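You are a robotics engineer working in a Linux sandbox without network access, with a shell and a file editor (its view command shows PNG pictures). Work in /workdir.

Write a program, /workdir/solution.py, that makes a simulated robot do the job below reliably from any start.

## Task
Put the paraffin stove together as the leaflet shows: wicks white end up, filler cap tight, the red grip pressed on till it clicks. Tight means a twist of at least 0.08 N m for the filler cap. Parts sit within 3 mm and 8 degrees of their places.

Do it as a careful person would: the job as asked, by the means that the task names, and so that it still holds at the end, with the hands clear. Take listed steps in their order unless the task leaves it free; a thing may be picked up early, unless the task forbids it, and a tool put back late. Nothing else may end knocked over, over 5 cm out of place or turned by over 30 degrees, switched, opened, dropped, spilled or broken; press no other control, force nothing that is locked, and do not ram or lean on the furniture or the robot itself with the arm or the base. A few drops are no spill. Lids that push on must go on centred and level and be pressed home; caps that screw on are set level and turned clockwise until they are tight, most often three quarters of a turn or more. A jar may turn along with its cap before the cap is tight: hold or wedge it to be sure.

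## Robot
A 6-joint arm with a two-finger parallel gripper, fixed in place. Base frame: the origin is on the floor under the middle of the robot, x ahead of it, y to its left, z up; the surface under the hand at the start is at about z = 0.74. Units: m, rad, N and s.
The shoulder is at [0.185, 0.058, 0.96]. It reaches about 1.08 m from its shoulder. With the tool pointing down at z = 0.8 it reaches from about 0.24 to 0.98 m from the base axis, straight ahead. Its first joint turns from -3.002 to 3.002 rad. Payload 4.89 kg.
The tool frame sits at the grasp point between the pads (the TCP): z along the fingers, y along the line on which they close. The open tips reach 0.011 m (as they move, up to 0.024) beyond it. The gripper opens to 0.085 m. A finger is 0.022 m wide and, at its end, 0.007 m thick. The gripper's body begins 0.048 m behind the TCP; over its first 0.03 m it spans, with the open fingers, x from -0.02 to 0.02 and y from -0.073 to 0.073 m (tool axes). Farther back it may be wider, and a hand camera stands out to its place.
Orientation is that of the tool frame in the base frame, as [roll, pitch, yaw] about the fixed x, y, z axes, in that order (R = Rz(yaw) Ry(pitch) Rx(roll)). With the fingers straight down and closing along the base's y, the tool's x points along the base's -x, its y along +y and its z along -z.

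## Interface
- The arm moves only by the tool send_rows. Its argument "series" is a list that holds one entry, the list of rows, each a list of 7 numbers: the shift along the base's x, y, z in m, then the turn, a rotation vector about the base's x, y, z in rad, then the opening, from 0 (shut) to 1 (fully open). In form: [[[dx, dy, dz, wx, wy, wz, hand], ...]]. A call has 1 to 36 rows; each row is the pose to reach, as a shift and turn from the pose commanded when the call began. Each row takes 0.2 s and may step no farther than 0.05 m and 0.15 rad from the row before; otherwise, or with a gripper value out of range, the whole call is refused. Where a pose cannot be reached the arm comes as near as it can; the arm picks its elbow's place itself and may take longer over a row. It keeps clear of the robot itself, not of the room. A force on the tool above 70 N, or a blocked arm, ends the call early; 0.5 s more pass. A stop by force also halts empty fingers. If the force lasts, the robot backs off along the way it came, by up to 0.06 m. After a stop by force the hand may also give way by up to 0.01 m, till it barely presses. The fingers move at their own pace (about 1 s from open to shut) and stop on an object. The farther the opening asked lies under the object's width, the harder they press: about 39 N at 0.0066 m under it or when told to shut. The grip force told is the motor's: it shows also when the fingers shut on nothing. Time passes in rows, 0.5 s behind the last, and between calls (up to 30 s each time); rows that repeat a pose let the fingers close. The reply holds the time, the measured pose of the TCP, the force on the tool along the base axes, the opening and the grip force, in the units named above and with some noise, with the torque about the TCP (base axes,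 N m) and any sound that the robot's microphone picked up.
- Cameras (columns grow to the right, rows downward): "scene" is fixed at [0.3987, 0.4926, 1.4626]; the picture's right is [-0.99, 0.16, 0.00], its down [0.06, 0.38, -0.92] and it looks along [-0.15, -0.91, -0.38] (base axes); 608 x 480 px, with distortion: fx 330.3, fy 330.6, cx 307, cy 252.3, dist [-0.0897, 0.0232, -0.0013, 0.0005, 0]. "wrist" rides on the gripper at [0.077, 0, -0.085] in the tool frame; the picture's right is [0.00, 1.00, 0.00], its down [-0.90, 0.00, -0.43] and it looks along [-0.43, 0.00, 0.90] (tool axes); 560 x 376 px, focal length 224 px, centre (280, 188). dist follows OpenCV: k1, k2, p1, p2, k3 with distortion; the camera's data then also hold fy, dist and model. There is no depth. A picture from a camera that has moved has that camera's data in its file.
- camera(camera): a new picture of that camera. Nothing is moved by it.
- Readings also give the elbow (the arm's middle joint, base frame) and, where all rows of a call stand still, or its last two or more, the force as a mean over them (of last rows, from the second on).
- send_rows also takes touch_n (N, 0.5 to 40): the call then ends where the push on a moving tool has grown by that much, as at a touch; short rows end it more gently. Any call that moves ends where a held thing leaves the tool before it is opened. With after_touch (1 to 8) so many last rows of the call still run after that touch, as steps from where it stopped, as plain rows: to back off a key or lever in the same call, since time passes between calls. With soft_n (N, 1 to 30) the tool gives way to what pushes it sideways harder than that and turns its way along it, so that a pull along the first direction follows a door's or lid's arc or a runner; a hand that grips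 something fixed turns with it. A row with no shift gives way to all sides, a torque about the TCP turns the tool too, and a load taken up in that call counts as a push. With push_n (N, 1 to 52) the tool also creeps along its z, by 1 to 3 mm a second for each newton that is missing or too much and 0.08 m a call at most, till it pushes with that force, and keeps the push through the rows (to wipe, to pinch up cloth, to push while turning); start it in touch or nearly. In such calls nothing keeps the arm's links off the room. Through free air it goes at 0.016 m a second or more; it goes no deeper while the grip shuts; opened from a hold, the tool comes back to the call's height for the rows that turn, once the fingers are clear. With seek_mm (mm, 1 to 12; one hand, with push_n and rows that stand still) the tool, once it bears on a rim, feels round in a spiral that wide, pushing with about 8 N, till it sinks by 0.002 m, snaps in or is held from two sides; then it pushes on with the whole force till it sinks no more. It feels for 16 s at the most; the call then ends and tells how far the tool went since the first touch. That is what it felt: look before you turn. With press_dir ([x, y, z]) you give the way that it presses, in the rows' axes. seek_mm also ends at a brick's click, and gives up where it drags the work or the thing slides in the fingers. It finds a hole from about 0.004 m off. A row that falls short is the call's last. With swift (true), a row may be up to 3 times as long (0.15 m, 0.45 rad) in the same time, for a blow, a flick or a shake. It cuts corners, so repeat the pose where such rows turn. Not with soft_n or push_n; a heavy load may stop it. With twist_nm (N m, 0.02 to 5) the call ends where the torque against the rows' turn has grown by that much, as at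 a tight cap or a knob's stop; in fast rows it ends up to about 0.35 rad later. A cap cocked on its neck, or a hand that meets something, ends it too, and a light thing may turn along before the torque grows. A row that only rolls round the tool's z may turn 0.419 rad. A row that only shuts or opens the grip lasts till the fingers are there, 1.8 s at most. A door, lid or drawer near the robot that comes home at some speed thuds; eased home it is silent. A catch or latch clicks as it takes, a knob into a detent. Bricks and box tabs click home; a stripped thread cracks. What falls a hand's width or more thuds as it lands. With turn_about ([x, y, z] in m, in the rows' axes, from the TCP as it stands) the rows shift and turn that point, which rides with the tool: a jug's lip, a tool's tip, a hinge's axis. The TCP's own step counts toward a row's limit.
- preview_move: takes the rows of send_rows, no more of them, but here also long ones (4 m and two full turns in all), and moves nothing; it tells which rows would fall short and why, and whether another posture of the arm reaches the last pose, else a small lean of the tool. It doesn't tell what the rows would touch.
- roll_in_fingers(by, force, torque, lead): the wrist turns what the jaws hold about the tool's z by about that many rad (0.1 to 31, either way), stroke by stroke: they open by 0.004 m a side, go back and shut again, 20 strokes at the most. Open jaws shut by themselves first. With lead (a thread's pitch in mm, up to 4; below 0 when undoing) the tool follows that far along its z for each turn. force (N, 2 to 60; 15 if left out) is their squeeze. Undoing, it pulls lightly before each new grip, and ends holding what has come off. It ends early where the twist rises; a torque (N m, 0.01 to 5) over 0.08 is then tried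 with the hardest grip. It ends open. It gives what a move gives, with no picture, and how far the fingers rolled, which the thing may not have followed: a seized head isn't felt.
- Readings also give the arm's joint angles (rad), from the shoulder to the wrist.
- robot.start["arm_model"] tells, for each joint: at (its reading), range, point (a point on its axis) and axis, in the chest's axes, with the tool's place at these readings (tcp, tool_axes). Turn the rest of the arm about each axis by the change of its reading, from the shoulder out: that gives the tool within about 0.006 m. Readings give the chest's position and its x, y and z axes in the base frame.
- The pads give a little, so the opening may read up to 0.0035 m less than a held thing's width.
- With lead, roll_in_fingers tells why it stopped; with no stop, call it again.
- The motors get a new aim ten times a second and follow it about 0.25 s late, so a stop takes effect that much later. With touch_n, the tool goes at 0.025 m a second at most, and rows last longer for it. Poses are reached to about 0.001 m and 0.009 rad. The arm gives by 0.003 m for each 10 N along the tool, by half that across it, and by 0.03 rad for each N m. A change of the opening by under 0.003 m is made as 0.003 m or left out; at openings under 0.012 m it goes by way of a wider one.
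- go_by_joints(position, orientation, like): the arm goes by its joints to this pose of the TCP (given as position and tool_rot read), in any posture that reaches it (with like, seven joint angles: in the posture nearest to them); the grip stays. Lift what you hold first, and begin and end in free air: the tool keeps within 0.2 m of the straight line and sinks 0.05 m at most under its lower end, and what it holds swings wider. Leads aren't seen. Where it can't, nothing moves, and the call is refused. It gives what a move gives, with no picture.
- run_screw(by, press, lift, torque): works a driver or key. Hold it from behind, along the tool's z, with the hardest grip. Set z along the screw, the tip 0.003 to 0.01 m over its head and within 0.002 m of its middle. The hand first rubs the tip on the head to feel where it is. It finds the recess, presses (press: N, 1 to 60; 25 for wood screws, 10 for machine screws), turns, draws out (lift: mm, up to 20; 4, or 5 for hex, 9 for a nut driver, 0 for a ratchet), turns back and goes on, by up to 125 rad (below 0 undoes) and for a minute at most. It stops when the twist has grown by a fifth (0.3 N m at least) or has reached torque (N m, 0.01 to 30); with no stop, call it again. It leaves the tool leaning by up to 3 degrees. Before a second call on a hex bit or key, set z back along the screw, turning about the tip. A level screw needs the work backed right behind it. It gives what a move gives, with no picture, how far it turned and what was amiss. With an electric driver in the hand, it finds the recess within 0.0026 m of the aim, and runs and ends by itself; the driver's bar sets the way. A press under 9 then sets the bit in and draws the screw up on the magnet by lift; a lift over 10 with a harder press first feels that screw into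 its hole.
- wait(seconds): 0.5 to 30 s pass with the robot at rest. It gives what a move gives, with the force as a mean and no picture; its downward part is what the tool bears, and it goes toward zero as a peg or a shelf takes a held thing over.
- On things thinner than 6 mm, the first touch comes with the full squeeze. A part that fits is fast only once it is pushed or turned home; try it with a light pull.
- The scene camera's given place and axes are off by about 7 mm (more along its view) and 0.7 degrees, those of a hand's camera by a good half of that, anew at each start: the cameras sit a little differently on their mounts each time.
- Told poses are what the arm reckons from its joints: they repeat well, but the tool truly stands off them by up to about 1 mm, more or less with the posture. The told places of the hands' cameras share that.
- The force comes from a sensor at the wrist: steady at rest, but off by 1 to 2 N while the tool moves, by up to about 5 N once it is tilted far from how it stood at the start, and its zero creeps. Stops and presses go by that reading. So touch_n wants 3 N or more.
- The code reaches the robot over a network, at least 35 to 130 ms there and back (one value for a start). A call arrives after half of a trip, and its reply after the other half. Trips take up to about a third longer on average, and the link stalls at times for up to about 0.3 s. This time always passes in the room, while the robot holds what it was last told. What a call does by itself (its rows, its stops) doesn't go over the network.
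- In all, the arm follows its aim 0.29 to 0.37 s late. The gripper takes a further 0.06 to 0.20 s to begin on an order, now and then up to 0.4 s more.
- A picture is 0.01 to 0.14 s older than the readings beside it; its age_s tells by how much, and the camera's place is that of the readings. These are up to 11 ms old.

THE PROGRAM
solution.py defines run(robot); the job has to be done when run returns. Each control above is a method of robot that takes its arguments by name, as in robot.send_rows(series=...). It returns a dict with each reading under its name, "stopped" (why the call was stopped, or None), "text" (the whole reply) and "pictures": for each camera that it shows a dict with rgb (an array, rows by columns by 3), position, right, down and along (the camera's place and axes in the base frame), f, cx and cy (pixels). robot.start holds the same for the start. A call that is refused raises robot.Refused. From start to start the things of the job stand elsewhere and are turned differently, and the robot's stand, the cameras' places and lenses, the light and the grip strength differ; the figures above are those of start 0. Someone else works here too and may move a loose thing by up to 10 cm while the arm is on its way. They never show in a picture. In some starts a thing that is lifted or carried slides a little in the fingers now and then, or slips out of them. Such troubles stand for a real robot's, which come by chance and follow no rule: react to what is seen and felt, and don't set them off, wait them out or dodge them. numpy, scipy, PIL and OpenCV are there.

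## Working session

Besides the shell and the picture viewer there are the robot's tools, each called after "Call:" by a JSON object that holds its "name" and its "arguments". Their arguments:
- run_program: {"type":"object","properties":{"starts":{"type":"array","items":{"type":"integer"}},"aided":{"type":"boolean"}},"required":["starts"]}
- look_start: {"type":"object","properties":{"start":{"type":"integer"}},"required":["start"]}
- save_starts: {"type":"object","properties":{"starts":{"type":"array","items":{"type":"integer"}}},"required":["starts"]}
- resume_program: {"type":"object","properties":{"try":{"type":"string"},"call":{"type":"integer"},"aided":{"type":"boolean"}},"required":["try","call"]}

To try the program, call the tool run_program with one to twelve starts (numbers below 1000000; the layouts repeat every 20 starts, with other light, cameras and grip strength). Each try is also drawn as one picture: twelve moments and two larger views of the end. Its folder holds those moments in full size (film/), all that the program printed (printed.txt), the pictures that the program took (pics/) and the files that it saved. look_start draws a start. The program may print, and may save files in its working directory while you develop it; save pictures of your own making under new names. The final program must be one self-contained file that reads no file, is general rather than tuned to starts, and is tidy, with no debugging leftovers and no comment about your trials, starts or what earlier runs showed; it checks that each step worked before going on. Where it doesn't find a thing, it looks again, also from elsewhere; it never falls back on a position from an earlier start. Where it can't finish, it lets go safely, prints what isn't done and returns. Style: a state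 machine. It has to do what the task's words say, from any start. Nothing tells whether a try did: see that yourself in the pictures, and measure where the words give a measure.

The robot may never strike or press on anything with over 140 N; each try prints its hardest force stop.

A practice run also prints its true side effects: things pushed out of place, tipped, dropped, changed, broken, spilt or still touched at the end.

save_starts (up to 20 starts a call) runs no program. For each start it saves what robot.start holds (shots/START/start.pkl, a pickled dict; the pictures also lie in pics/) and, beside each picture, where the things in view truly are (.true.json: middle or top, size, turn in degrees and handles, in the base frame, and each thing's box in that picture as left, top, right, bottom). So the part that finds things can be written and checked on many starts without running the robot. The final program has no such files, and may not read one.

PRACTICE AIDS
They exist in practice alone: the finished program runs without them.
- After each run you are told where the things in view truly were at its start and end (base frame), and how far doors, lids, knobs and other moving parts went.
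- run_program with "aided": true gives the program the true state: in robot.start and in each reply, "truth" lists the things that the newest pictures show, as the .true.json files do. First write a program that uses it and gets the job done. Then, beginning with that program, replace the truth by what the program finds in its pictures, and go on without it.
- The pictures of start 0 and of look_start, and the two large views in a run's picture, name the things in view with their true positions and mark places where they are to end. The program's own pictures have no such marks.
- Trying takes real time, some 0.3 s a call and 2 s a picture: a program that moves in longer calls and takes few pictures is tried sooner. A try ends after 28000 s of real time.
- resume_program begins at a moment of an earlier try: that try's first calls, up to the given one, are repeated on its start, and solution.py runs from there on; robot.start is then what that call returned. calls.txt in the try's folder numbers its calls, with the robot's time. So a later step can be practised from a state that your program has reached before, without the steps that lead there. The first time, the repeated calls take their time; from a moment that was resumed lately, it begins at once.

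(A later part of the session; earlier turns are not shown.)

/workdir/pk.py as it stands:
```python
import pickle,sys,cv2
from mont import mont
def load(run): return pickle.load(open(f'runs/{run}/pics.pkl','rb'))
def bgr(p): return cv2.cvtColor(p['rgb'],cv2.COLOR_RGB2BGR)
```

Call:
{"name": "run_program", "arguments": {"starts": [52,53,54,55], "aided": true}}

```text
start 52: the program ran to its end; ended at 1451 s after 556 calls; force stops 0; side effects: none; picture: runs/012_start52/film.png
truly, at the start (base frame, m): stove wick middle [0.818, -0.147, 0.77], turned -135.0 degrees; stove wick middle [0.797, -0.168, 0.77], turned -135.0 degrees; stove wick middle [0.776, -0.189, 0.77], turned -135.0 degrees; stove wick middle [0.754, -0.21, 0.77], turned -135.0 degrees; stove wick middle [0.794, -0.122, 0.77], turned -135.0 degrees; stove wick middle [0.773, -0.144, 0.77], turned -135.0 degrees; stove wick middle [0.752, -0.165, 0.77], turned -135.0 degrees; stove wick middle [0.73, -0.186, 0.77], turned -135.0 degrees; small pierced sleeve middle [0.448, -0.463, 0.777], turned 125.0 degrees; large pierced sleeve middle [0.37, -0.78, 0.78], turned -56.0 degrees; heat shield middle [0.599, -0.691, 0.789], turned -126.0 degrees; flame spreader middle [0.408, -0.587, 0.753], turned -153.0 degrees; stove post middle [0.922, -0.088, 0.816], turned -135.0 degrees; stove post middle [0.947, -0.113, 0.816], turned -135.0 degrees; stove post middle [0.973, -0.139, 0.816], turned -135.0 degrees; pot ring middle [0.95, -0.333, 0.75], turned -146.0 degrees
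truly, at the end (base frame, m): stove wick middle [0.714, -0.484, 0.824], turned -150.0 degrees; stove wick middle [0.714, -0.401, 0.824], turned 165.0 degrees; small pierced sleeve middle [0.696, -0.442, 0.867], turned 139.0 degrees; large pierced sleeve middle [0.697, -0.443, 0.87], turned -26.0 degrees; heat shield middle [0.697, -0.443, 0.879], turned -112.0 degrees; flame spreader middle [0.697, -0.443, 0.911], turned -126.0 degrees; stove post middle [0.597, -0.468, 0.871], turned -120.0 degrees; stove post middle [0.723, -0.343, 0.871], turned 132.0 degrees; pot ring middle [0.703, -0.449, 0.945], turned -135.0 degrees; filler cap middle [0.661, -0.575, 0.805], turned 162.0 degrees; lever grip middle [0.601, -0.347, 0.82], turned -143.0 degrees; stove tank middle [0.681, -0.439, 0.788], turned -135.0 degrees
carry: INDUCED DROP
carry: INDUCED DROP
lift: the wick has left the fingers
carry: INDUCED DROP
carry: INDUCED DROP
carry: INDUCED DROP
hunt: the arm is not where it was sent
carry: INDUCED DROP
The stove is put together.

start 53: the program ran to its end; ended at 1710 s after 602 calls; force stops 0; side effects: none; picture: runs/012_start53/film.png
truly, at the start (base frame, m): stove wick middle [0.712, -0.252, 0.77], turned -135.0 degrees; stove wick middle [0.691, -0.274, 0.77], turned -135.0 degrees; stove wick middle [0.67, -0.295, 0.77], turned -135.0 degrees; stove wick middle [0.648, -0.316, 0.77], turned -135.0 degrees; stove wick middle [0.688, -0.228, 0.77], turned -135.0 degrees; stove wick middle [0.667, -0.25, 0.77], turned -135.0 degrees; stove wick middle [0.646, -0.271, 0.77], turned -135.0 degrees; stove wick middle [0.624, -0.292, 0.77], turned -135.0 degrees; small pierced sleeve middle [0.42, -0.645, 0.777], turned -142.0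 degrees; large pierced sleeve middle [0.217, -0.846, 0.78], turned 24.0 degrees; heat shield middle [0.487, -0.81, 0.789], turned -132.0 degrees; flame spreader middle [0.273, -0.66, 0.753], turned -121.0 degrees; stove post middle [0.816, -0.194, 0.816], turned -135.0 degrees; stove post middle [0.841, -0.219, 0.816], turned -135.0 degrees; stove post middle [0.867, -0.245, 0.816], turned -135.0 degrees; pot ring middle [0.814, -0.416, 0.75], turned -145.0 degrees
truly, at the end (base frame, m): stove wick middle [0.608, -0.59, 0.824], turned -165.0 degrees; stove wick middle [0.608, -0.507, 0.824], turned 150.0 degrees; small pierced sleeve middle [0.591, -0.548, 0.867], turned -124.0 degrees; large pierced sleeve middle [0.59, -0.549, 0.87], turned 39.0 degrees; heat shield middle [0.59, -0.548, 0.879], turned -118.0 degrees; flame spreader middle [0.591, -0.549, 0.911], turned -91.0 degrees; stove post middle [0.491, -0.575, 0.871], turned -120.0 degrees; stove post middle [0.617, -0.449, 0.871], turned 132.0 degrees; pot ring middle [0.581, -0.551, 0.945], turned 105.0 degrees; filler cap middle [0.555, -0.68, 0.805], turned 115.0 degrees; lever grip middle [0.495, -0.452, 0.82], turned 90.0 degrees; stove tank middle [0.575, -0.545, 0.788], turned -135.0 degrees
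carry: INDUCED DROP
carry: INDUCED DROP
carry: INDUCED DROP
approach: there is no way to get at the wick
approach: there is no way to get at the wick
approach: there is no way to get at the wick
approach: there is no way to get at the wick
approach: there is no way to get at the wick
approach: there is no way to get at the wick
approach: there is no way to get at the wick
approach: there is no way to get at the wick
carry: INDUCED DROP
carry: INDUCED DROP
carry: INDUCED DROP
the post doesn't show in its place
the post is nowhere to be seen
The stove is put together.

start 54: the program ran to its end; ended at 1515 s after 585 calls; force stops 0; side effects: ps spreader on the floor; picture: runs/012_start54/film.png
truly, at the start (base frame, m): stove wick middle [0.641, -0.252, 0.77], turned -135.0 degrees; stove wick middle [0.62, -0.274, 0.77], turned -135.0 degrees; stove wick middle [0.599, -0.295, 0.77], turned -135.0 degrees; stove wick middle [0.578, -0.316, 0.77], turned -135.0 degrees; stove wick middle [0.617, -0.228, 0.77], turned -135.0 degrees; stove wick middle [0.596, -0.25, 0.77], turned -135.0 degrees; stove wick middle [0.575, -0.271, 0.77], turned -135.0 degrees; stove wick middle [0.554, -0.292, 0.77], turned -135.0 degrees; small pierced sleeve middle [0.319, -0.612, 0.777], turned -141.0 degrees; large pierced sleeve middle [0.253, -0.947, 0.78], turned 58.0 degrees; heat shield middle [0.409, -0.817, 0.789], turned -136.0 degrees; flame spreader middle [0.207, -0.679, 0.753], turned -123.0 degrees; stove post middle [0.745, -0.194, 0.816], turned -135.0 degrees; stove post middle [0.771, -0.219, 0.816], turned -135.0 degrees; stove post middle [0.796, -0.245, 0.816], turned -135.0 degrees; pot ring middle [0.796, -0.452, 0.75], turned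 133.0 degrees
truly, at the end (base frame, m): stove wick middle [0.538, -0.589, 0.824], turned -150.0 degrees; stove wick middle [0.537, -0.507, 0.824], turned 150.0 degrees; small pierced sleeve middle [0.521, -0.548, 0.867], turned -161.0 degrees; large pierced sleeve middle [0.52, -0.548, 0.87], turned 119.0 degrees; heat shield middle [0.52, -0.548, 0.879], turned -121.0 degrees; stove post middle [0.42, -0.574, 0.871], turned 29.0 degrees; stove post middle [0.547, -0.448, 0.871], turned 135.0 degrees; pot ring middle [0.51, -0.55, 0.945], turned 105.0 degrees; filler cap middle [0.484, -0.68, 0.805], turned -98.0 degrees; lever grip middle [0.425, -0.452, 0.82], turned -136.0 degrees; stove tank middle [0.505, -0.545, 0.788], turned -135.0 degrees
the filler cap is not where it was
carry: INDUCED DROP
lift: the wick has left the fingers
carry: INDUCED DROP
carry: INDUCED DROP
carry: INDUCED DROP
the flame spreader is nowhere to be seen
carry: INDUCED DROP
The stove is put together.

start 55: the program ran to its end; ended at 1629 s after 594 calls; force stops 0; side effects: none; picture: runs/012_start55/film.png
truly, at the start (base frame, m): stove wick middle [0.712, -0.111, 0.77], turned -135.0 degrees; stove wick middle [0.691, -0.132, 0.77], turned -135.0 degrees; stove wick middle [0.67, -0.154, 0.77], turned -135.0 degrees; stove wick middle [0.648, -0.175, 0.77], turned -135.0 degrees; stove wick middle [0.688, -0.087, 0.77], turned -135.0 degrees; stove wick middle [0.667, -0.108, 0.77], turned -135.0 degrees; stove wick middle [0.646, -0.13, 0.77], turned -135.0 degrees; stove wick middle [0.624, -0.151, 0.77], turned -135.0 degrees; small pierced sleeve middle [0.439, -0.548, 0.777], turned 117.0 degrees; large pierced sleeve middle [0.295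, -0.763, 0.78], turned -87.0 degrees; heat shield middle [0.535, -0.72, 0.789], turned -139.0 degrees; flame spreader middle [0.245, -0.593, 0.753], turned 116.0 degrees; stove post middle [0.816, -0.052, 0.816], turned -135.0 degrees; stove post middle [0.841, -0.078, 0.816], turned -135.0 degrees; stove post middle [0.867, -0.103, 0.816], turned -135.0 degrees; pot ring middle [0.787, -0.251, 0.75], turned -130.0 degrees
truly, at the end (base frame, m): stove wick middle [0.607, -0.366, 0.824], turned 165.0 degrees; stove wick middle [0.632, -0.424, 0.824], turned 165.0 degrees; small pierced sleeve middle [0.59, -0.407, 0.867], turned 147.0 degrees; large pierced sleeve middle [0.591, -0.407, 0.87], turned -48.0 degrees; heat shield middle [0.591, -0.407, 0.879], turned -124.0 degrees; flame spreader middle [0.591, -0.407, 0.911], turned 159.0 degrees; stove post middle [0.491, -0.433, 0.871], turned -120.0 degrees; stove post middle [0.617, -0.308, 0.871], turned 135.0 degrees; stove post middle [0.663, -0.48, 0.871], turned 161.0 degrees; pot ring middle [0.597, -0.414, 0.945], turned -135.0 degrees; filler cap middle [0.554, -0.539, 0.805], turned 147.0 degrees; lever grip middle [0.495, -0.311, 0.82], turned 23.0 degrees; stove tank middle [0.575, -0.404, 0.788], turned -135.0 degrees
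carry: INDUCED DROP
carry: INDUCED DROP
the wick is nowhere to be seen
carry: INDUCED DROP
carry: stopped in row 11: the held thing left the tool; the commanded pose is now the measured one
carry: INDUCED DROP
carry: INDUCED DROP
carry: INDUCED DROP
carry: stopped in row 5: the held thing left the tool; the commanded pose is now the measured one
The stove is put together.
```

```bash
cd /workdir; for s in 52 53 54 55; do echo == $s; grep -vE '^      t[0-9]|^   pic|^     fit|colour|^     search|TRUE-held|held sup|above seat' runs/012_start$s/trace.txt | awk '/!!|DROPS|SKIPPED|STOVE MOVED|FALLEN|PLACE|rescue|hunt|inspect|set_aside|recover/' | cut -c1-230 | uniq | head -70; done
```

```text
== 52
DROPS [1, 4, 6, 11, 14, 17]
  !! Trouble('INDUCED DROP')
recover red grip#1
inspect red grip#1
hunt red grip#1
     FALLEN s0.86 m50 c0.90 t1 [496.2 -554.6 751.6] 
inspect red grip#1
     FALLEN s0.92 m59 c1.00 t0 [496.5 -554.2 752.0] 
  !! Trouble('INDUCED DROP')
recover wick#4
inspect wick#4
hunt wick#4
     FALLEN s0.79 m44 c0.83 t93 [821.7 -248.4 745.5] (true [0.3 0.4 0.5] t90) ; s0.62 m10 c0.58 t105 [738.6 -189.7 763.9] (true [-8.6 3.7 6.1] t0) ; s0.72 m3 c0.70 t127 [936.3 -127.8 758.2] (true [-118.3 -19.2 11.8] t0)
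inspect wick#4
     FALLEN s0.78 m34 c0.88 t91 [821.2 -248.3 746.0] (true [0.8 0.3 0.0] t90)
     PLAN cost 18.6 rescue aside slant 1 lean 90 tcp [-20.8 0.0 52.0]
set_aside wick#4
     PLACE [654.0 -258.7 745.2] tilt 90 slant 0
inspect wick#4
     FALLEN s0.83 m39 c0.89 t91 [682.5 -256.2 745.2] (true [0.5 0.2 0.8] t90)
     PLAN cost 5.4 rescue direct slant 41 lean 50 tcp [-21.5 0.0 59.6]
  !! Trouble('the wick has left the fingers')
recover wick#4
inspect wick#4
hunt wick#4
     FALLEN s0.87 m33 c0.49 t92 [687.4 -256.5 745.9] (true [0.6 0.5 0.1] t90) ; s0.59 m11 c0.83 t95 [908.0 -95.4 771.5] (true [-90.0 -51.6 -1.5] t0) ; s0.61 m7 c0.74 t117 [955.7 -154.7 781.6] (true [-137.7 7.7 -11.6] t0)
inspect wick#4
     FALLEN s0.77 m29 c0.86 t91 [687.3 -256.4 745.8] (true [0.7 0.4 0.2] t90)
     PLAN cost 5.3 rescue direct slant 41 lean 50 tcp [-21.5 0.0 59.6]
inspect wick#4
  !! Trouble('INDUCED DROP')
recover wick#6
inspect wick#6
hunt wick#6
     FALLEN s0.90 m35 c0.51 t0 [731.2 -186.5 768.5] (true [-0.2 0.5 1.5] t0) ; s0.76 m10 c0.98 t98 [970.5 -134.0 771.9] (true [-176.5 12.0 -1.9] t0) ; s0.56 m8 c0.70 t119 [904.8 -101.9 763.4] (true [-110.8 -20.1 6.6] t0)
inspect wick#6
     FALLEN s0.82 m42 c0.62 t0 [731.0 -186.5 769.1] (true [-0.0 0.5 0.9] t0)
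  !! Trouble('INDUCED DROP')
recover flame spreader#11
inspect flame spreader#11
hunt flame spreader#11
     FALLEN s0.89 m144 c1.00 t3 [529.4 -523.6 751.9] (true [-0.4 -0.4 1.1] t0)
inspect flame spreader#11
     FALLEN s0.87 m100 c1.00 t1 [529.4 -523.9 751.9] (true [-0.4 -0.1 1.1] t0)
  !! Trouble('INDUCED DROP')
recover post#14
inspect post#14
hunt post#14
  !! Trouble('the arm is not where it was sent')
recover post#14
inspect post#14
hunt post#14
     FALLEN s0.79 m79 c1.00 t0 [973.5 -139.3 815.5] (true [-0.5 0.3 0.5] t0) ; s0.62 m2 c1.00 t9 [1067.7 -457.2 842.6] (true [-94.7 318.2 -26.6] t0) ; s0.44 m1 c0.58 t168 [1075.3 -458.0 801.6] (true [-102.3 319.0 14.4] t0)
inspect post#14
     FALLEN s0.71 m50 c1.00 t0 [973.2 -139.4 815.8] (true [-0.2 0.4 0.2] t0)
  !! Trouble('INDUCED DROP')
recover pot ring#17
inspect pot ring#17
hunt pot ring#17
     FALLEN s0.72 m200 c0.89 t0 [704.6 -439.0 957.5] (true [7.4 -7.0 -0.5] t0)
inspect pot ring#17
     FALLEN s0.89 m299 c0.95 t0 [704.8 -439.2 957.1] (true [7.2 -6.8 -0.1] t0)
== 53
DROPS [1, 3, 4, 11, 16, 17]
  !! Trouble('INDUCED DROP')
recover red grip#1
inspect red grip#1
hunt red grip#1
     FALLEN s0.91 m72 c0.99 t1 [503.6 -379.7 750.9] 
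inspect red grip#1
     FALLEN s0.96 m70 c1.00 t0 [503.3 -380.2 751.5] 
  !! Trouble('INDUCED DROP')
recover wick#3
inspect wick#3
hunt wick#3
     FALLEN s0.91 m41 c0.52 t0 [669.6 -294.1 768.4] (true [0.4 -0.9 1.6] t0) ; s0.78 m11 c1.00 t98 [865.1 -238.9 771.1] (true [-153.1 -13.1 -1.1] t0) ; s0.58 m7 c0.71 t127 [799.3 -204.8 761.3] (true [-87.3 -47.2 8.7] t0)
inspect wick#3
     FALLEN s0.88 m29 c0.38 t1 [669.5 -294.6 768.7] (true [0.5 -0.4 1.3] t0)
  !! Trouble('INDUCED DROP')
recover wick#4
inspect wick#4
hunt wick#4
     FALLEN s0.85 m35 c0.83 t87 [617.8 -430.8 745.3] (true [-0.8 -0.2 -0.3] t90) ; s0.57 m7 c0.66 t128 [797.9 -204.5 762.7] (true [-85.9 -47.5 7.3] t0) ; s0.60 m7 c0.36 t92 [841.7 -254.1 767.2] (true [-129.7 2.1 2.8] t0)
inspect wick#4
     FALLEN s0.83 m25 c0.92 t88 [617.1 -430.9 745.4] (true [-0.1 -0.1 -0.4] t90)
  !! Trouble('there is no way to get at the wick')
recover wick#4
inspect wick#4
     FALLEN s0.79 m22 c0.94 t89 [617.2 -430.9 745.3] (true [-0.2 -0.1 -0.3] t90)
  !! Trouble('there is no way to get at the wick')
recover wick#4
inspect wick#4
     FALLEN s0.80 m23 c0.90 t89 [617.1 -430.9 745.6] (true [-0.1 -0.1 -0.6] t90)
  !! Trouble('there is no way to get at the wick')
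recover wick#4
inspect wick#4
     FALLEN s0.82 m23 c0.91 t88 [617.5 -430.9 745.2] (true [-0.5 -0.1 -0.2] t90)
  !! Trouble('there is no way to get at the wick')
recover wick#4
inspect wick#4
     FALLEN s0.85 m25 c0.90 t89 [617.2 -430.8 745.4] (true [-0.2 -0.2 -0.4] t90)
  !! Trouble('there is no way to get at the wick')
recover wick#4
inspect wick#4
     FALLEN s0.87 m27 c0.94 t89 [617.3 -431.0 745.5] (true [-0.3 -0.0 -0.5] t90)
  !! Trouble('there is no way to get at the wick')
recover wick#4
inspect wick#4
     FALLEN s0.86 m23 c0.83 t88 [617.1 -430.8 745.5] (true [-0.1 -0.2 -0.5] t90)
  !! Trouble('there is no way to get at the wick')
recover wick#4
inspect wick#4
     FALLEN s0.86 m23 c0.84 t88 [617.3 -430.9 745.2] (true [-0.3 -0.1 -0.2] t90)
  !! Trouble('there is no way to get at the wick')
recover wick#4
inspect wick#4
     FALLEN s0.86 m20 c0.78 t89 [617.3 -431.1 745.5] (true [-0.3 0.1 -0.5] t90)
SKIPPED
  !! Trouble('INDUCED DROP')
recover flame spreader#11
inspect flame spreader#11
hunt flame spreader#11
     FALLEN s0.87 m80 c1.00 t0 [591.4 -547.5 910.5] (true [-0.4 -1.5 0.5] t0)
inspect flame spreader#11
  !! Trouble('INDUCED DROP')
recover post#16
inspect post#16
hunt post#16
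     FALLEN s0.73 m100 c1.00 t0 [816.0 -192.5 815.7] (true [0.0 -1.5 0.3] t0) ; s0.45 m1 c0.87 t45 [857.3 -591.6 768.5] (true [-194.3 -30.4 102.5] t0) ; s0.61 m1 c0.71 t88 [911.0 -590.5 851.1] (true [-248.0 -31.5 19.9] t0)
inspect post#16
     STOVE MOVED [0.5 0.0 0.0] -0.007
     FALLEN s0.78 m95 c1.00 t0 [815.9 -192.9 815.7] (true [0.1 -1.1 0.3] t0)
  !! Trouble('INDUCED DROP')
== 54
DROPS [0, 4, 6, 10, 11, 16]
inspect filler cap#0
     FALLEN s0.82 m39 c1.00 t0 [217.3 -585.8 747.9] 
  !! Trouble('INDUCED DROP')
recover filler cap#0
inspect filler cap#0
hunt filler cap#0
     FALLEN s0.90 m107 c1.00 t179 [405.7 -640.1 748.6] 
inspect filler cap#0
     FALLEN s0.79 m60 c1.00 t178 [405.9 -640.4 749.4] 
     PLAN cost 27.8 rescue aside slant 2 lean 180 tcp [-0.0 0.0 -9.1]
set_aside filler cap#0
     PLACE [250.0 -788.2 756.3] tilt 180 slant 0
inspect filler cap#0
     FALLEN s0.76 m54 c0.94 t177 [249.7 -787.7 750.0] 
     PLAN cost 23.3 rescue aside slant 42 lean 140 tcp [7.2 0.0 -11.3]
set_aside filler cap#0
     PLACE [115.4 -735.8 756.6] tilt 90 slant 50
inspect filler cap#0
     FALLEN s0.84 m51 c1.00 t90 [108.5 -729.9 757.6] 
     PLAN cost 17.4 rescue aside slant 40 lean 50 tcp [9.9 0.0 22.8]
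set_aside filler cap#0
     PLACE [108.7 -731.5 740.3] tilt 0 slant 50
inspect filler cap#0
     FALLEN s0.88 m54 c1.00 t0 [108.4 -729.5 748.1] 
  !! Trouble('the wick has left the fingers')
recover wick#4
inspect wick#4
hunt wick#4
     FALLEN s0.92 m37 c0.50 t0 [619.7 -273.3 768.7] (true [0.3 0.3 1.3] t0) ; s0.52 m6 c0.91 t117 [632.8 -240.6 765.5] (true [8.2 -11.4 4.5] t0) ; s0.49 m5 c0.84 t126 [563.4 -307.4 768.5] (true [-9.4 15.4 1.5] t0)
inspect wick#4
     FALLEN s0.87 m28 c0.38 t0 [619.7 -273.3 769.4] (true [0.3 0.3 0.6] t0)
  !! Trouble('INDUCED DROP')
recover wick#6
inspect wick#6
hunt wick#6
     FALLEN s0.84 m31 c0.51 t0 [560.6 -565.4 823.8] (true [1.4 0.4 1.2] t0) ; s0.63 m5 c1.00 t105 [781.4 -233.9 777.7] (true [-164.4 5.9 -7.7] t0) ; s0.57 m5 c0.58 t120 [726.1 -206.8 764.0] (true [-109.1 -21.2 6.0] t0)
inspect wick#6
  !! Trouble('INDUCED DROP')
recover small sleeve#10
inspect small sleeve#10
hunt small sleeve#10
     FALLEN s0.93 m285 c0.91 t0 [370.5 -594.8 777.5] (true [0.5 -0.2 -0.5] t0)
inspect small sleeve#10
     FALLEN s0.88 m150 c0.84 t0 [370.4 -594.7 777.5] (true [0.6 -0.3 -0.5] t0)
  !! Trouble('INDUCED DROP')
recover flame spreader#11
inspect flame spreader#11
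hunt flame spreader#11
     FALLEN s0.51 m8 c0.73 t0 [519.5 -548.8 911.8] (true [-2129.5 382.8 -897.8] t151)
inspect flame spreader#11
     FALLEN 
inspect flame spreader#11
hunt flame spreader#11
     FALLEN s0.58 m13 c0.91 t47 [750.4 -656.6 769.3] (true [-2358.4 490.6 -755.3] t151) ; s0.56 m5 c0.85 t45 [787.9 -615.9 769.1] (true [-2395.9 449.9 -755.1] t151)
inspect flame spreader#11
     FALLEN s0.69 m5 c0.89 t60 [691.7 -734.8 771.7] (true [-2298.7 568.8 -757.7] t151)
inspect flame spreader#11
     FALLEN 
inspect flame spreader#11
hunt flame spreader#11
     FALLEN 
inspect flame spreader#11
hunt flame spreader#11
     FALLEN s0.57 m3 c0.80 t44 [593.8 -838.3 767.5] (true [-2196.8 672.3 -753.5] t151)
inspect flame spreader#11
     FALLEN s0.62 m8 c0.81 t97 [604.5 -863.9 797.5] (true [-2206.5 698.9 -783.5] t151) ; s0.67 m7 c0.78 t59 [675.1 -751.3 772.8] (true [-2277.1 586.3 -758.8] t151) ; s0.56 m1 c0.97 t0 [519.0 -548.3 912.6] (true [-2121.0 383.3 -898
inspect flame spreader#11
hunt flame spreader#11
SKIPPED
== 55
DROPS [0, 2, 9, 12, 14, 17]
  !! Trouble('INDUCED DROP')
recover filler cap#0
inspect filler cap#0
hunt filler cap#0
     FALLEN s0.79 m71 c1.00 t174 [352.7 -552.1 747.3] 
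inspect filler cap#0
     FALLEN s0.77 m40 c1.00 t3 [353.3 -552.0 746.9] 
  !! Trouble('INDUCED DROP')
recover wick#2
inspect wick#2
hunt wick#2
     FALLEN s0.62 m6 c0.90 t111 [641.7 -175.4 759.1] (true [-17.7 24.4 10.9] t0) ; s0.47 m5 c0.96 t91 [849.8 -109.7 773.6] (true [-137.8 -1.3 -3.6] t0) ; s0.58 m4 c0.81 t105 [804.9 -58.8 769.1] (true [-92.9 -52.2 0.9] t0)
inspect wick#2
     FALLEN 
inspect wick#2
     FALLEN 
inspect wick#2
     FALLEN 
inspect wick#2
hunt wick#2
     FALLEN s0.49 m1 c0.81 t102 [634.8 -152.9 767.1] (true [-10.8 1.9 2.9] t0)
inspect wick#2
     FALLEN 
inspect wick#2
hunt wick#2
     FALLEN 
inspect wick#2
hunt wick#2
     FALLEN s0.59 m9 c0.96 t126 [857.2 -120.9 777.4] (true [-145.2 9.9 -7.4] t0) ; s0.89 m5 c0.86 t88 [877.2 -99.3 740.4] (true [-165.2 -11.7 29.6] t0) ; s0.50 m2 c0.75 t93 [845.1 -114.1 749.4] (true [-133.1 3.1 20.6] t0)
inspect wick#2
     FALLEN 
inspect wick#2
     FALLEN s0.65 m2 c1.00 t14 [816.3 -49.8 804.6] (true [-104.3 -61.2 -34.6] t0)
inspect wick#2
hunt wick#2
SKIPPED
  !! Trouble('INDUCED DROP')
recover wick#9
inspect wick#9
hunt wick#9
     FALLEN s0.64 m11 c0.34 t0 [573.7 -365.0 824.0] (true [0.3 -0.0 0.0] t0) ; s0.51 m7 c0.84 t119 [626.0 -159.3 768.7] (true [-18.0 -205.7 56.3] t0) ; s0.52 m5 c0.83 t122 [799.5 -64.4 760.5] (true [-191.5 -300.6 64.5] t0)
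inspect wick#9
  !! Trouble('stopped in row 11: the held thing left the tool; the commanded pose is now the measured one')
recover flame spreader#11
inspect flame spreader#11
hunt flame spreader#11
     FALLEN s0.89 m142 c1.00 t1 [335.1 -543.0 750.9] (true [-0.1 0.0 2.1] t0)
inspect flame spreader#11
     FALLEN s0.82 m80 c1.00 t0 [335.3 -542.8 752.3] (true [-0.3 -0.2 0.7] t0)
  !! Trouble('INDUCED DROP')
recover large sleeve#12
inspect large sleeve#12
hunt large sleeve#12
     FALLEN s0.80 m318 c0.93 t180 [323.6 -700.3 778.9] (true [0.4 0.3 1.1] t0)
inspect large sleeve#12
     FALLEN s0.80 m191 c0.95 t0 [323.8 -700.3 779.9] (true [0.2 0.3 0.1] t0)
  !! Trouble('INDUCED DROP')
recover post#14
inspect post#14
hunt post#14
     FALLEN s0.74 m98 c1.00 t0 [866.6 -103.3 816.1] (true [-0.6 0.3 -0.1] t0) ; s0.50 m1 c0.54 t83 [756.1 -491.4 763.4] (true [109.9 388.4 52.6] t0) ; s0.43 m0 c0.64 t65 [789.8 -442.5 772.8] (true [76.2 339.5 43.2] t0)
inspect post#14
     FALLEN s0.77 m76 c1.00 t0 [866.7 -103.7 815.9] (true [-0.7 0.7 0.1] t0)
  !! Trouble('INDUCED DROP')
recover pot ring#17
inspect pot ring#17
hunt pot ring#17
     FALLEN s0.89 m500 c0.95 t18 [738.7 -279.0 778.4] (true [8.3 -5.0 -0.4] t18)
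inspect pot ring#17
```

```bash
cd /workdir && cat src/e_tumble.py && cat dev.py
```

```text
# ---------------------------------------------------------------- finding a part that has fallen

class Hull:
    """The free places above the table that show a coat's colour in nearly all the views."""

    STEP = 0.004

    def __init__(self, coat, views, table, centre, span, others):
        self.corner = centre - [span, span, 0]
        self.cells = np.zeros((int(2 * span / self.STEP),) * 2 + (70,), bool)
        places = self.corner + self.STEP * (np.argwhere(~self.cells) + 0.5)
        votes, against = np.zeros((2, len(places)))
        for view in views:
            pixels = view.project(places)
            seen = sample(view.free, pixels)
            like = sample(coat.likeness(view.tints(None, table)).astype(np.float32), pixels)
            votes, against = votes + seen * like, against + seen * (1 - like)
            keep = against < 0.3 * len(views) + 0.5
            places, votes, against = places[keep], votes[keep], against[keep]
        keep = votes > np.maximum(1.2 * against, 1.2)
        keep[keep] = gaps(places[keep], centre[2], others) > 0
        self.places, self.votes = places[keep], votes[keep]
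        self.cells[self.index(self.places)] = True
        self.cells = binary_dilation(self.cells)

    def index(self, points):
        steps = np.clip((points - self.corner) / self.STEP, 0, np.array(self.cells.shape) - 1).astype(int)
        return tuple(np.moveaxis(steps, -1, 0))

    def share(self, points):
        return self.cells[self.index(points)].mean(-1)


def rarity(points):
    """Weights that keep a large crowd of points from drowning a small one."""
    _, cell, crowd = np.unique(np.round(points / 0.02) @ [1, 1e3, 1e6], return_inverse=True, return_counts=True)
    return crowd[cell] ** -0.7


def draw(random, weights, count):
    return random.choice(len(weights), count, p=weights / weights.sum())


def rough_merit(kind, middles, axes, views, table, blur):
    """How well edges and colour bear out each of many poses."""
    shape, across = kind.shape, axes.transpose(0, 2, 1)
    edges, axis = shape.edges[::1 + len(shape.edges) // (30 if len(shape.walls) else 80)], axes[:, None, :, 2]

    def placed(points):
        return middles[:, None] + (points - shape.middle) @ across

    fits, counts, colours = 0, 0, 0
    for view in views:
        points, tangents = [placed(edges[:, :3])], [edges[:, 3:6] @ across]
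        for _, _, radius, _, foot, top in shape.walls[:1]:
            spine = placed(np.linspace(foot, top, 4 + int((top - foot) / 0.01))[1:-1, None] * UP)
            side = np.cross(axis, view.camera.p - spine)
            near = np.minimum(radius / (np.linalg.norm(side, axis=2, keepdims=True) + 1e-6), 1)
            for sign in (-1, 1):
                points.append(spine + radius * (near * np.cross(unit(side), axis)
                                                + sign * np.sqrt(1 - near ** 2) * unit(side)))
                tangents.append(np.broadcast_to(axis, spine.shape))
        fit, seen = view.agreement(np.hstack(points), np.hstack(tangents), blur)
        fits, counts = fits + (fit * seen).mean(1), counts + seen.mean(1)
        colours += seen.mean(1) * np.array([coat.likeness(view.tints(placed(coat.points), table)).mean(1)
                                            for coat in kind.coats])
    return (fits / (counts + 1) + 0.03 * blur) * (colours / (counts + 0.01)).prod(0)


def gaps(points, level, others):
    """How far each point is from the table and from all the things."""
    every = points.reshape(-1, 3)
    gap = every[:, 2] - level
    for shape, pose in others:
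        local = pose.inv()(every)
        near = (flat(local) < shape.radius + 0.07) & (local[:, 2] < shape.height + 0.07)
        gap[near] = np.minimum(gap[near], shape.distance(local[near]))
    return gap.reshape(points.shape[:-1])


def coloured_guesses(kind, hulls, random, count=40000):
    """Middles and axes of random poses that put the kind's colours where the views show them."""
    shape, found = kind.shape, []
    weights = rarity(hulls[0].places) * hulls[0].votes ** 2
    tilts = np.where(random.random(count) < 0.6, random.choice([0, 0.5, 0.5, 1], count) * np.pi,
                     np.arccos(random.uniform(-1, 1, count)))
    spins = random.uniform(0, TAU, (2, count))
    axes = Rotation.from_euler("ZYZ", np.stack([spins[0], tilts, spins[1]], 1)).as_matrix()
    skins = [(coat.points - shape.middle) @ axes.transpose(0, 2, 1) for coat in kind.coats]
    depth = (axes[:, 2] @ (shape.cloud[::1 + len(shape.cloud) // 60] - shape.middle).T).min(1)
    for k in range(24):
        middles = hulls[0].places[draw(random, weights, count)] - skins[0][:, k % skins[0].shape[1]]
        keep = middles[:, 2] + depth > hulls[0].corner[2] - 0.006
        for hull, skin in zip(hulls, skins):
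            keep[keep] = hull.share(middles[keep, None] + skin[keep]) > 0.6
        found.append((middles[keep], axes[keep]))
    middles, axes = map(np.concatenate, zip(*found))
    keep = np.unique(draw(random, rarity(middles), count)) if len(middles) else []
    return middles[keep], axes[keep]


def tumbled_guesses(kind, views, table, centre, span, others):
    """Poses in any attitude that the pictures suggest, bred from random ones; the best first."""
    shape, random = kind.shape, np.random.default_rng(len(views))
    hulls = [Hull(coat, views, table, centre, span, others) for coat in kind.coats]
    if not len(hulls[0].places):
        return []
    middles, axes = coloured_guesses(kind, hulls, random)
    lever, cloud = kind.size, shape.cloud[::1 + len(shape.cloud) // 60] - shape.middle
    for blur, spread in ((4, 0.006), (3, 0.005), (3, 0.004), (2, 0.003), (2, 0.002), (1, 0.0015), (1, 0.001), (1, 0)):
        above = (middles[:, 2:] + axes[:, 2] @ cloud.T).min(1) > centre[2] - 0.003 - spread
        if not above.any():
            return []
        middles, axes = middles[above], axes[above]
        order = np.argsort(-rough_merit(kind, middles, axes, views, table, blur))
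        niches = np.hstack([np.round(middles / 0.015), np.round(axes[:, :, 2] * 1.2)])[order]
        order = order[np.sort(np.unique(niches, axis=0, return_index=True)[1])][:1500]
        room = gaps(middles[order, None] + cloud @ axes[order].transpose(0, 2, 1), centre[2], others)
        order = order[((room < -0.003 - spread).mean(1) < 0.1) & (room.min(1) < 0.012 + 2 * spread)][:200]
        middles, axes = middles[order], axes[order]
        if spread and len(order):
            steps = random.normal(size=(len(order), 25, 6)) * spread * random.uniform(0.3, 1.3, (len(order), 25, 1))
            steps[:, 0] = 0
            middles = (middles[:, None] + steps[..., :3]).reshape(-1, 3)
            axes = turn(steps[..., 3:].reshape(-1, 3) / lever) @ np.repeat(axes, 25, 0)
    return [Pose(middle - axis @ shape.middle, axis) for middle, axis in zip(middles, axes)]


def fit_loose(kind, pose, views, others):
    """Fit a part that may have any attitude."""
    shape = kind.shape
    slack = [0.003] * 3 + [0.003 / kind.size] * 3
    return Fit(shape, pose, views, slack, others, Pose(pose(shape.middle)), spans=(3, 3, 2, 1.5))


def rests(shape, pose, level, others):
    """Whether a thing could lie like this: sunk into nothing, and borne on all sides of its middle."""
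    points = pose(shape.cloud)
    gap = gaps(points, level, others)
    touching = points[gap < np.where(points[:, 2] - level < 0.004, 0.003, 0.006)] - pose(shape.middle)
    ways = radial(np.arange(12) * TAU / 12)
    return gap.min() > -0.006 and (touching @ ways.T).max(0, initial=-1).min() > -0.005


def rivals(kind, pose, level):
    """Poses that are easily mistaken for this one: slid along a rod or lying level, and each upside down."""
    shape = kind.shape
    if kind.rod:
        poses = [pose @ Pose(UP * slide * shape.height) for slide in np.linspace(-0.18, 0.18, 11)]
    else:
        foot = pose(shape.middle) - shape.middle
        poses = [pose, Pose(foot, yawed(pose.yaw)), Pose(at_height(foot, level), yawed(pose.yaw))]
    return poses + [pose @ shape.flip for pose in poses]


def search_fallen(kind, views, table, centre, span, others, nests=(), hints=(), bar=0.45):
    """Fits of the kind in any attitude within `span` of `centre`, the best first.

    `nests` are poses in holes that it may have dropped into, and `hints` further poses to try.
    """
    shape, level, blinded = kind.shape, centre[2], [view.without(others) for view in views]

    def weighed(fit, weight):
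        fit.colour = colour_match(kind, fit.pose, views, table, others)
        fit.merit = fit.evidence(bar) * fit.colour * weight
        return fit

    def ranked(poses):
        fits = [fit_loose(kind, pose, blinded, others) for pose in poses]
        fits = [weighed(fit, 1 if rests(shape, fit.pose, level, others) else 0.4) for fit in fits]
        return sorted((fit for fit in fits if fit.colour > 0.3), key=lambda fit: -fit.support - fit.merit / 50)

    fits = ranked([*tumbled_guesses(kind, blinded, table, centre, span, others)[:80 if kind.rod else 24], *hints])
    fits += ranked([rival for fit in apart(fits, 0.3 * shape.height)[:3] for rival in rivals(kind, fit.pose, level)])
    fits += [weighed(Fit(shape, pose, views, SEATED, others, spans=(3, 2, 1.5)), 2) for pose in nests]
    return apart(sorted((fit for fit in fits if fit.colour > 0.3 and fit.merit > 0), key=lambda fit: -fit.merit), 0.03)


def apart(fits, distance):
    """The fits without those that lie near an earlier one."""
    kept = []
    for fit in fits:
        middle = fit.shape.middle
        if all(np.linalg.norm(fit.pose(middle) - other.pose(middle)) > distance for other in kept):
            kept.append(fit)
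    return kept


def settled(kind, pose, level):
    """The pose set exactly upright, if it stands nearly so on the table; a tube with its upper end as its top."""
    if kind.tube and pose.tilt > np.pi / 2:
        pose = pose @ kind.shape.flip
    if pose.tilt < 0.03 + 0.0015 / kind.size and abs(pose.p[2] - level) < 0.003:
        return Pose(at_height(pose(kind.shape.middle), level), yawed(pose.yaw))
    return pose
import glob,pickle,json,time
for f in sorted(glob.glob('/workdir/src/[a-z]_*.py')): exec(compile(open(f).read(),f,'exec'))
from pk import *
from scipy.optimize import least_squares
np.set_printoptions(precision=4,suppress=True,linewidth=200)
TB=yawed(-np.pi/4)
def overlay(view,items,scale=3,box=None,mask=False,gain=1.0,others=()):
    im=cv2.resize(np.clip(view.picture['rgb'][...,::-1]*float(gain),0,255).astype(np.uint8),None,fx=scale,fy=scale,interpolation=cv2.INTER_CUBIC)
    allp=[]
    if mask:
        m=cv2.resize(view.free,None,fx=scale,fy=scale,interpolation=cv2.INTER_NEAREST)<.5
        im[m]=im[m]*.8+np.array([40,0,40])
    for sh,po in items:
        e=in_sight(sh,po,view,others)
        px=view.project(po(e[:,:3]));allp.append(view.project(po(sh.edges[:,:3])))
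        for q in px: cv2.circle(im,tuple(np.round(((q+.5)*scale-.5)*4).astype(int).tolist()),4,(255,0,255),-1,cv2.LINE_AA,2)
    if box:
        a=np.vstack(allp);c=((a.min(0)+a.max(0))/2+.5)*scale
        im=cv2.getRectSubPix(im,(box,box),(float(round(c[0]))+.5,float(round(c[1]))+.5))
    return im
def views_of(run,err=np.zeros(6)):
    out=[]
    for p in load(run):
        if 'tool' in p: t=Pose(*p['tool']);g=p['gap']
        else:
            t=told_pose(p)@MOUNT1.inv();g=p.get('gap',0.085)
        out.append(View(p,err,t,g))
    return out
_st=pickle.load(open('/workdir/shots/1/start.pkl','rb'))
MOUNT1=Pose(_st['position'],Rotation.from_euler('xyz',_st['tool_rot']).as_matrix()).inv()@told_pose(_st['pictures']['wrist'])
def truth(s):
    T={}
    for c in ('scene','wrist'):
        for t in json.load(open(f'/workdir/shots/{s}/pics/000_{c}.true.json'))['things']:
            T.setdefault(t['name'],{})[tuple(t['centre'])]=t
    return {k:list(v.values()) for k,v in T.items()}
def stove_truth(s):
    W=np.mean([t['centre'] for t in truth(s)['stove wick']],0)
    return Pose(at_height(W+TB@[.14,-.25,0],.74),yawed(.75*np.pi))
CAL1=np.array([-0.0034,0.005,-0.0007,0.0065,0.0041,-0.0019])
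def measure(name,obs,make,x0,shape=None,spans=(2,1.5,1.2,1.0),sig=None):
    """obs: list of (view,pose); make(x)->edges"""
    x=np.array(x0,float);sig=np.ones(len(x))*.01 if sig is None else np.array(sig)
    for span in spans:
        pairs=[];n=0
        for v,po in obs:
            e=make(x);keep=v.sees(po(e[:,:3]))&(((po.inv()(v.camera.p)-e[:,:3])*e[:,6:9]).sum(1)>=0)
            if shape is not None: keep&=~shape.hides(po.inv()(v.camera.p),e[:,:3],-.0012)
            if not keep.any(): continue
            ok,pl,no=v.edges_near(po(e[:,:3]),e[:,3:6]@po.R.T,e[:,9:],span)
            pairs.append((v,po,(ok>.3)&keep,pl,no));n+=keep.sum()
        def res(y):
            e=make(y);return np.concatenate([((v.project(po(e[:,:3]))-pl)*no).sum(1)[ok] for v,po,ok,pl,no in pairs]+[(y-x0)/sig])
        r=least_squares(res,x,loss='cauchy',f_scale=.4,x_scale=.001,diff_step=None);x=r.x
    print(f'{name:14s}',np.round(x*1000,2),'med %.2f'%np.median(abs(r.fun)),'sup %.2f'%((abs(r.fun)<.6).sum()/n),n)
    return x
def circ(r,z,at=(0,0),change=PLAIN,n=48,facing=0):
    a=np.arange(n)*TAU/n
    return edge_rows(at_height(at,z)+r*radial(a),radial(a+np.pi/2),change,facing)
def dsc(r,z0,z1,at=(0,0),change=PLAIN,n=48): return np.vstack([circ(r,z0,at,change,n,1),circ(r,z1,at,change,n,-1)])
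def seg(a,b,change=PLAIN,n=12,facing=0):
    a=np.array(a,float);b=np.array(b,float);s=(np.arange(n)+.5)[:,None]/n
    return edge_rows(a+(b-a)*s,np.tile(unit(b-a),(n,1)),change,facing)
def blk(x0,x1,y,z0,z1,change=PLAIN,n=12):
    c=[(x1,y),(x0,y),(x0,-y),(x1,-y),(x1,y)]
    return np.vstack([seg((*c[i],z),(*c[i+1],z),change,n,f) for i in range(4) for z,f in ((z0,1),(z1,-1))])
def calibrated(s):
    V=views_of(f'007_start{s}');S=stove_truth(s)
    f=Fit(STOVE,S,V,[.01,.01,0,0,0,.03],play=[.005]*3+[.008]*3,spans=(10,8,6,4,3,2,1.5,1.5))
    for v in V: v.correct(f.change)
    return V,f
from PIL import Image
def run_log(run): return pickle.load(open(f'/workdir/runs/{run}/log.pkl','rb'))
def run_view(run,n,log=None):
    e=(log or run_log(run))[n]
    fs=sorted(glob.glob(f'/workdir/runs/{run}/pics/*_wrist.png'))
    L=len(log or run_log(run));fs=fs[len(fs)-L:]
    p=dict(e['picture'],rgb=np.array(Image.open(fs[n]).convert('RGB')))
    if run<'011': p['position']=Pose(*e['tool'])(CAMERA)
    return View(p,fixed(run)[0] if run<'011' and FIX else e['error'],Pose(*e['tool']),e['gap']),e
def bench_of(e):
    b=Bench();b.stove=Pose(*e['stove'])
    for k in (WICK_STAND,POST_STAND):
        if k.name in e['racks']: b.racks[k]=Pose(*e['racks'][k.name])
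    for p,q in zip(b.parts,e['poses']): p.pose=q and Pose(*q)
    return b

FIX=False
def fixed(run): return pickle.load(open('/workdir/fix.pkl','rb'))[run]
```

```bash
cd /workdir && grep -n "INDUCED\|left the tool\|SKIPPED" runs/012_start55/trace.txt | cut -c1-200; awk '/^lift wick#2/{f=1} f{print; n++} n>40{exit}' runs/012_start55/trace.txt | cut -c1-220
```

```text
47:  !! Trouble('INDUCED DROP')
163:  !! Trouble('INDUCED DROP')
310:SKIPPED
562:  !! Trouble('INDUCED DROP')
643:      t960.5 [385.0 -518.2 885.7] F [0.8, 0.2, 0.0] gap 0.0 heard: thud | stopped in row 11: the held thing left the tool; the commanded pose is now the measured one
644:  !! Trouble('stopped in row 11: the held thing left the tool; the commanded pose is now the measured one')
721:  !! Trouble('INDUCED DROP')
853:  !! Trouble('INDUCED DROP')
1013:  !! Trouble('INDUCED DROP')
1061:      t1519.1 [699.2 -246.2 958.5] F [0.9, 0.9, -0.8] gap 0.0 stopped in row 5: the held thing left the tool; the commanded pose is now the measured one
1062:  !! Trouble('stopped in row 5: the held thing left the tool; the commanded pose is now the measured one')
lift wick#2
      t258.4 [648.2 -175.1 848.2] F [0.2, 0.3, -0.8] gap 10.5 
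carry wick#2
      t261.3 [581.4 -318.6 932.7] F [0.4, 1.0, -0.5] gap 22.6 heard: thud
      t263.0 [581.4 -318.1 952.7] F [0.4, 1.2, -0.5] gap 0.0 heard: thud, thud, thud, thud
  !! Trouble('INDUCED DROP')
recover wick#2
      t264.5 [581.1 -318.1 983.0] F [0.3, 0.4, -0.1] gap 0.0 
inspect wick#2
hunt wick#2
      t265.7 [581.5 -318.4 1010.2] F [0.0, 0.4, -0.6] gap 0.0 
      t268.5 [593.8 -225.0 1009.9] F [0.4, 0.3, -0.4] gap 0.0 
   pic 24
      t271.8 [728.1 -133.1 1010.2] F [0.1, 0.5, -0.0] gap 0.0 
   pic 25
      t275.9 [501.5 -359.0 1010.4] F [0.4, 0.6, -0.2] gap 0.0 
   pic 26
      t280.6 [706.4 -338.6 1010.1] F [0.0, 0.2, 0.0] gap 0.0 
   pic 27
      t286.8 [531.2 -161.9 1010.3] F [0.5, 0.5, -0.5] gap 0.0 
      t288.8 [509.1 -140.2 1009.9] F [0.5, -0.0, -0.3] gap 0.0 
   pic 28
     fit ASSEMBLY sup 0.70 3213 [0.2 0.1 0.0 0.0 0.0 -1.2] 
     fit ASSEMBLY sup 0.70 3213 [0.2 0.1 0.0 0.0 0.0 -2.6] 
     FALLEN s0.62 m6 c0.90 t111 [641.7 -175.4 759.1] (true [-17.7 24.4 10.9] t0) ; s0.47 m5 c0.96 t91 [849.8 -109.7 773.6] (true [-137.8 -1.3 -3.6] t0) ; s0.58 m4 c0.81 t105 [804.9 -58.8 769.1] (true [-92.9 -52.2 0.9] t0
inspect wick#2
      t315.0 [682.1 -87.4 852.4] F [0.2, 0.8, 0.2] gap 0.0 
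   pic 29
      t318.3 [730.8 -202.4 833.3] F [0.4, 0.1, 0.1] gap 0.0 
   pic 30
      t321.4 [626.8 -270.3 870.2] F [0.4, 0.5, 0.1] gap 0.0 
   pic 31
      t326.4 [573.3 -93.1 833.2] F [0.2, 0.1, -0.2] gap 0.0 
   pic 32
     fit ASSEMBLY sup 0.81 478 [0.4 -0.1 0.0 0.0 0.0 -0.8] 
     fit ASSEMBLY sup 0.81 478 [0.3 -0.2 0.0 0.0 0.0 -2.4] 
     FALLEN 
inspect wick#2
      t347.4 [875.9 -16.6 882.1] F [0.1, 0.6, -0.2] gap 0.0 
   pic 33
      t350.5 [941.5 -122.4 848.1] F [0.3, 0.4, 0.0] gap 0.0 
```

```bash
cd /workdir && awk '/INDUCED DROP/{k++} k>=12' runs/012_start53/trace.txt | head -3; tail -n 130 runs/012_start53/trace.txt | grep -vE '^      t[0-9]' | cut -c1-250
```

```text
     fit ASSEMBLY sup 0.71 4760 [-0.5 -0.4 0.0 0.0 0.0 2.9] 
     FALLEN 
inspect post#15
hunt post#15
   pic 166
   pic 167
   pic 168
   pic 169
   pic 170
     fit ASSEMBLY sup 0.67 1480 [-0.4 -0.0 0.0 0.0 0.0 0.9] 
     fit ASSEMBLY sup 0.67 1478 [-0.5 0.0 0.0 0.0 0.0 2.9] 
     FALLEN s0.58 m8 c0.81 t93 [902.8 -567.9 750.7] (true [-239.8 -54.1 120.3] t0) ; s0.51 m0 c0.94 t96 [863.8 -662.3 834.9] (true [-200.8 40.3 36.1] t0)
inspect post#15
   pic 171
   pic 172
   pic 173
   pic 174
     fit ASSEMBLY sup 0.64 1102 [-0.5 -0.2 0.0 0.0 0.0 0.7] 
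     fit ASSEMBLY sup 0.63 1095 [-0.7 -0.3 0.0 0.0 0.0 5.2] 
     FALLEN 
inspect post#15
hunt post#15
   pic 175
   pic 176
   pic 177
   pic 178
   pic 179
     fit ASSEMBLY sup 0.71 1945 [-0.3 -0.1 0.0 0.0 0.0 -0.1] 
     fit ASSEMBLY sup 0.71 1944 [-0.3 -0.1 0.0 0.0 0.0 -0.5] 
     FALLEN s0.42 m3 c1.00 t0 [617.9 -447.7 870.2] (true [2.1 -1.3 0.8] t3)
inspect post#15
   pic 180
   pic 181
   pic 182
   pic 183
     fit ASSEMBLY sup 0.67 2014 [-0.7 -0.5 0.0 0.0 0.0 0.9] 
     fit ASSEMBLY sup 0.67 2012 [-0.8 -0.5 0.0 0.0 0.0 1.7] 
     fit POST sup 0.32 276 [-0.3 -0.5 0.4 0.1 -4.5 -0.0] 
     colour 1.00
     FALLEN 
inspect post#15
hunt post#15
   pic 184
   pic 185
   pic 186
   pic 187
   pic 188
     fit ASSEMBLY sup 0.71 4769 [-0.6 -0.2 0.0 0.0 0.0 1.8] 
     fit ASSEMBLY sup 0.71 4765 [-0.6 -0.2 0.0 0.0 0.0 3.0] 
     FALLEN 
inspect post#15
hunt post#15
give_up post#15
SKIPPED
approach pot ring#17
     PLAN cost 3.0 rescue direct slant 56 lean 20 tcp [48.8 0.0 27.3]
take pot ring#17
lift pot ring#17
carry pot ring#17
aim pot ring#17
     TRUE-held (true [-9.8 -2.7 0.9] t0)
   pic 189
     held sup 0.77 145 moved [0.7 -0.1 -0.2] tilt 0.008 (true [-9.8 -3.5 1.0] t0)
     fit STOVE sup 0.68 38 [-0.2 -0.5 0.0 0.0 0.0 0.0] 
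   above seat 41.2 off [-0.8 -0.2] tilt 0.006
insert pot ring#17
   above seat -0.4 off [-0.2 -0.2] tilt 0.002
release pot ring#17
check pot ring#17
   pic 190
     fit RING sup 0.77 183 [-0.0 -0.0 -0.0 4.8 -1.7 -0.4] 
     colour 1.00
finish 
   pic 191
   pic 192
     fit ASSEMBLY sup 0.58 1208 [-0.4 -0.3 0.0 0.0 0.0 1.0] 
     fit ASSEMBLY sup 0.59 1207 [-0.3 -0.3 0.0 0.0 0.0 3.7] 
     fit ASSEMBLY sup 0.19 1106 [0.1 4.3 0.0 0.0 0.0 20.5] 
     fit ASSEMBLY sup 0.59 1207 [-2.3 5.7 0.0 0.0 0.0 -47.1] 
     fit ASSEMBLY sup 0.40 1264 [5.4 -5.9 0.0 0.0 0.0 61.9] 
     fit ASSEMBLY sup 0.47 1070 [5.4 -5.8 0.0 0.0 0.0 30.9] 
     fit ASSEMBLY sup 0.18 851 [-1.5 2.1 0.0 0.0 0.0 -50.6] 
     fit ASSEMBLY sup 0.19 894 [-6.7 -1.3 0.0 0.0 0.0 13.0] 
report 
```

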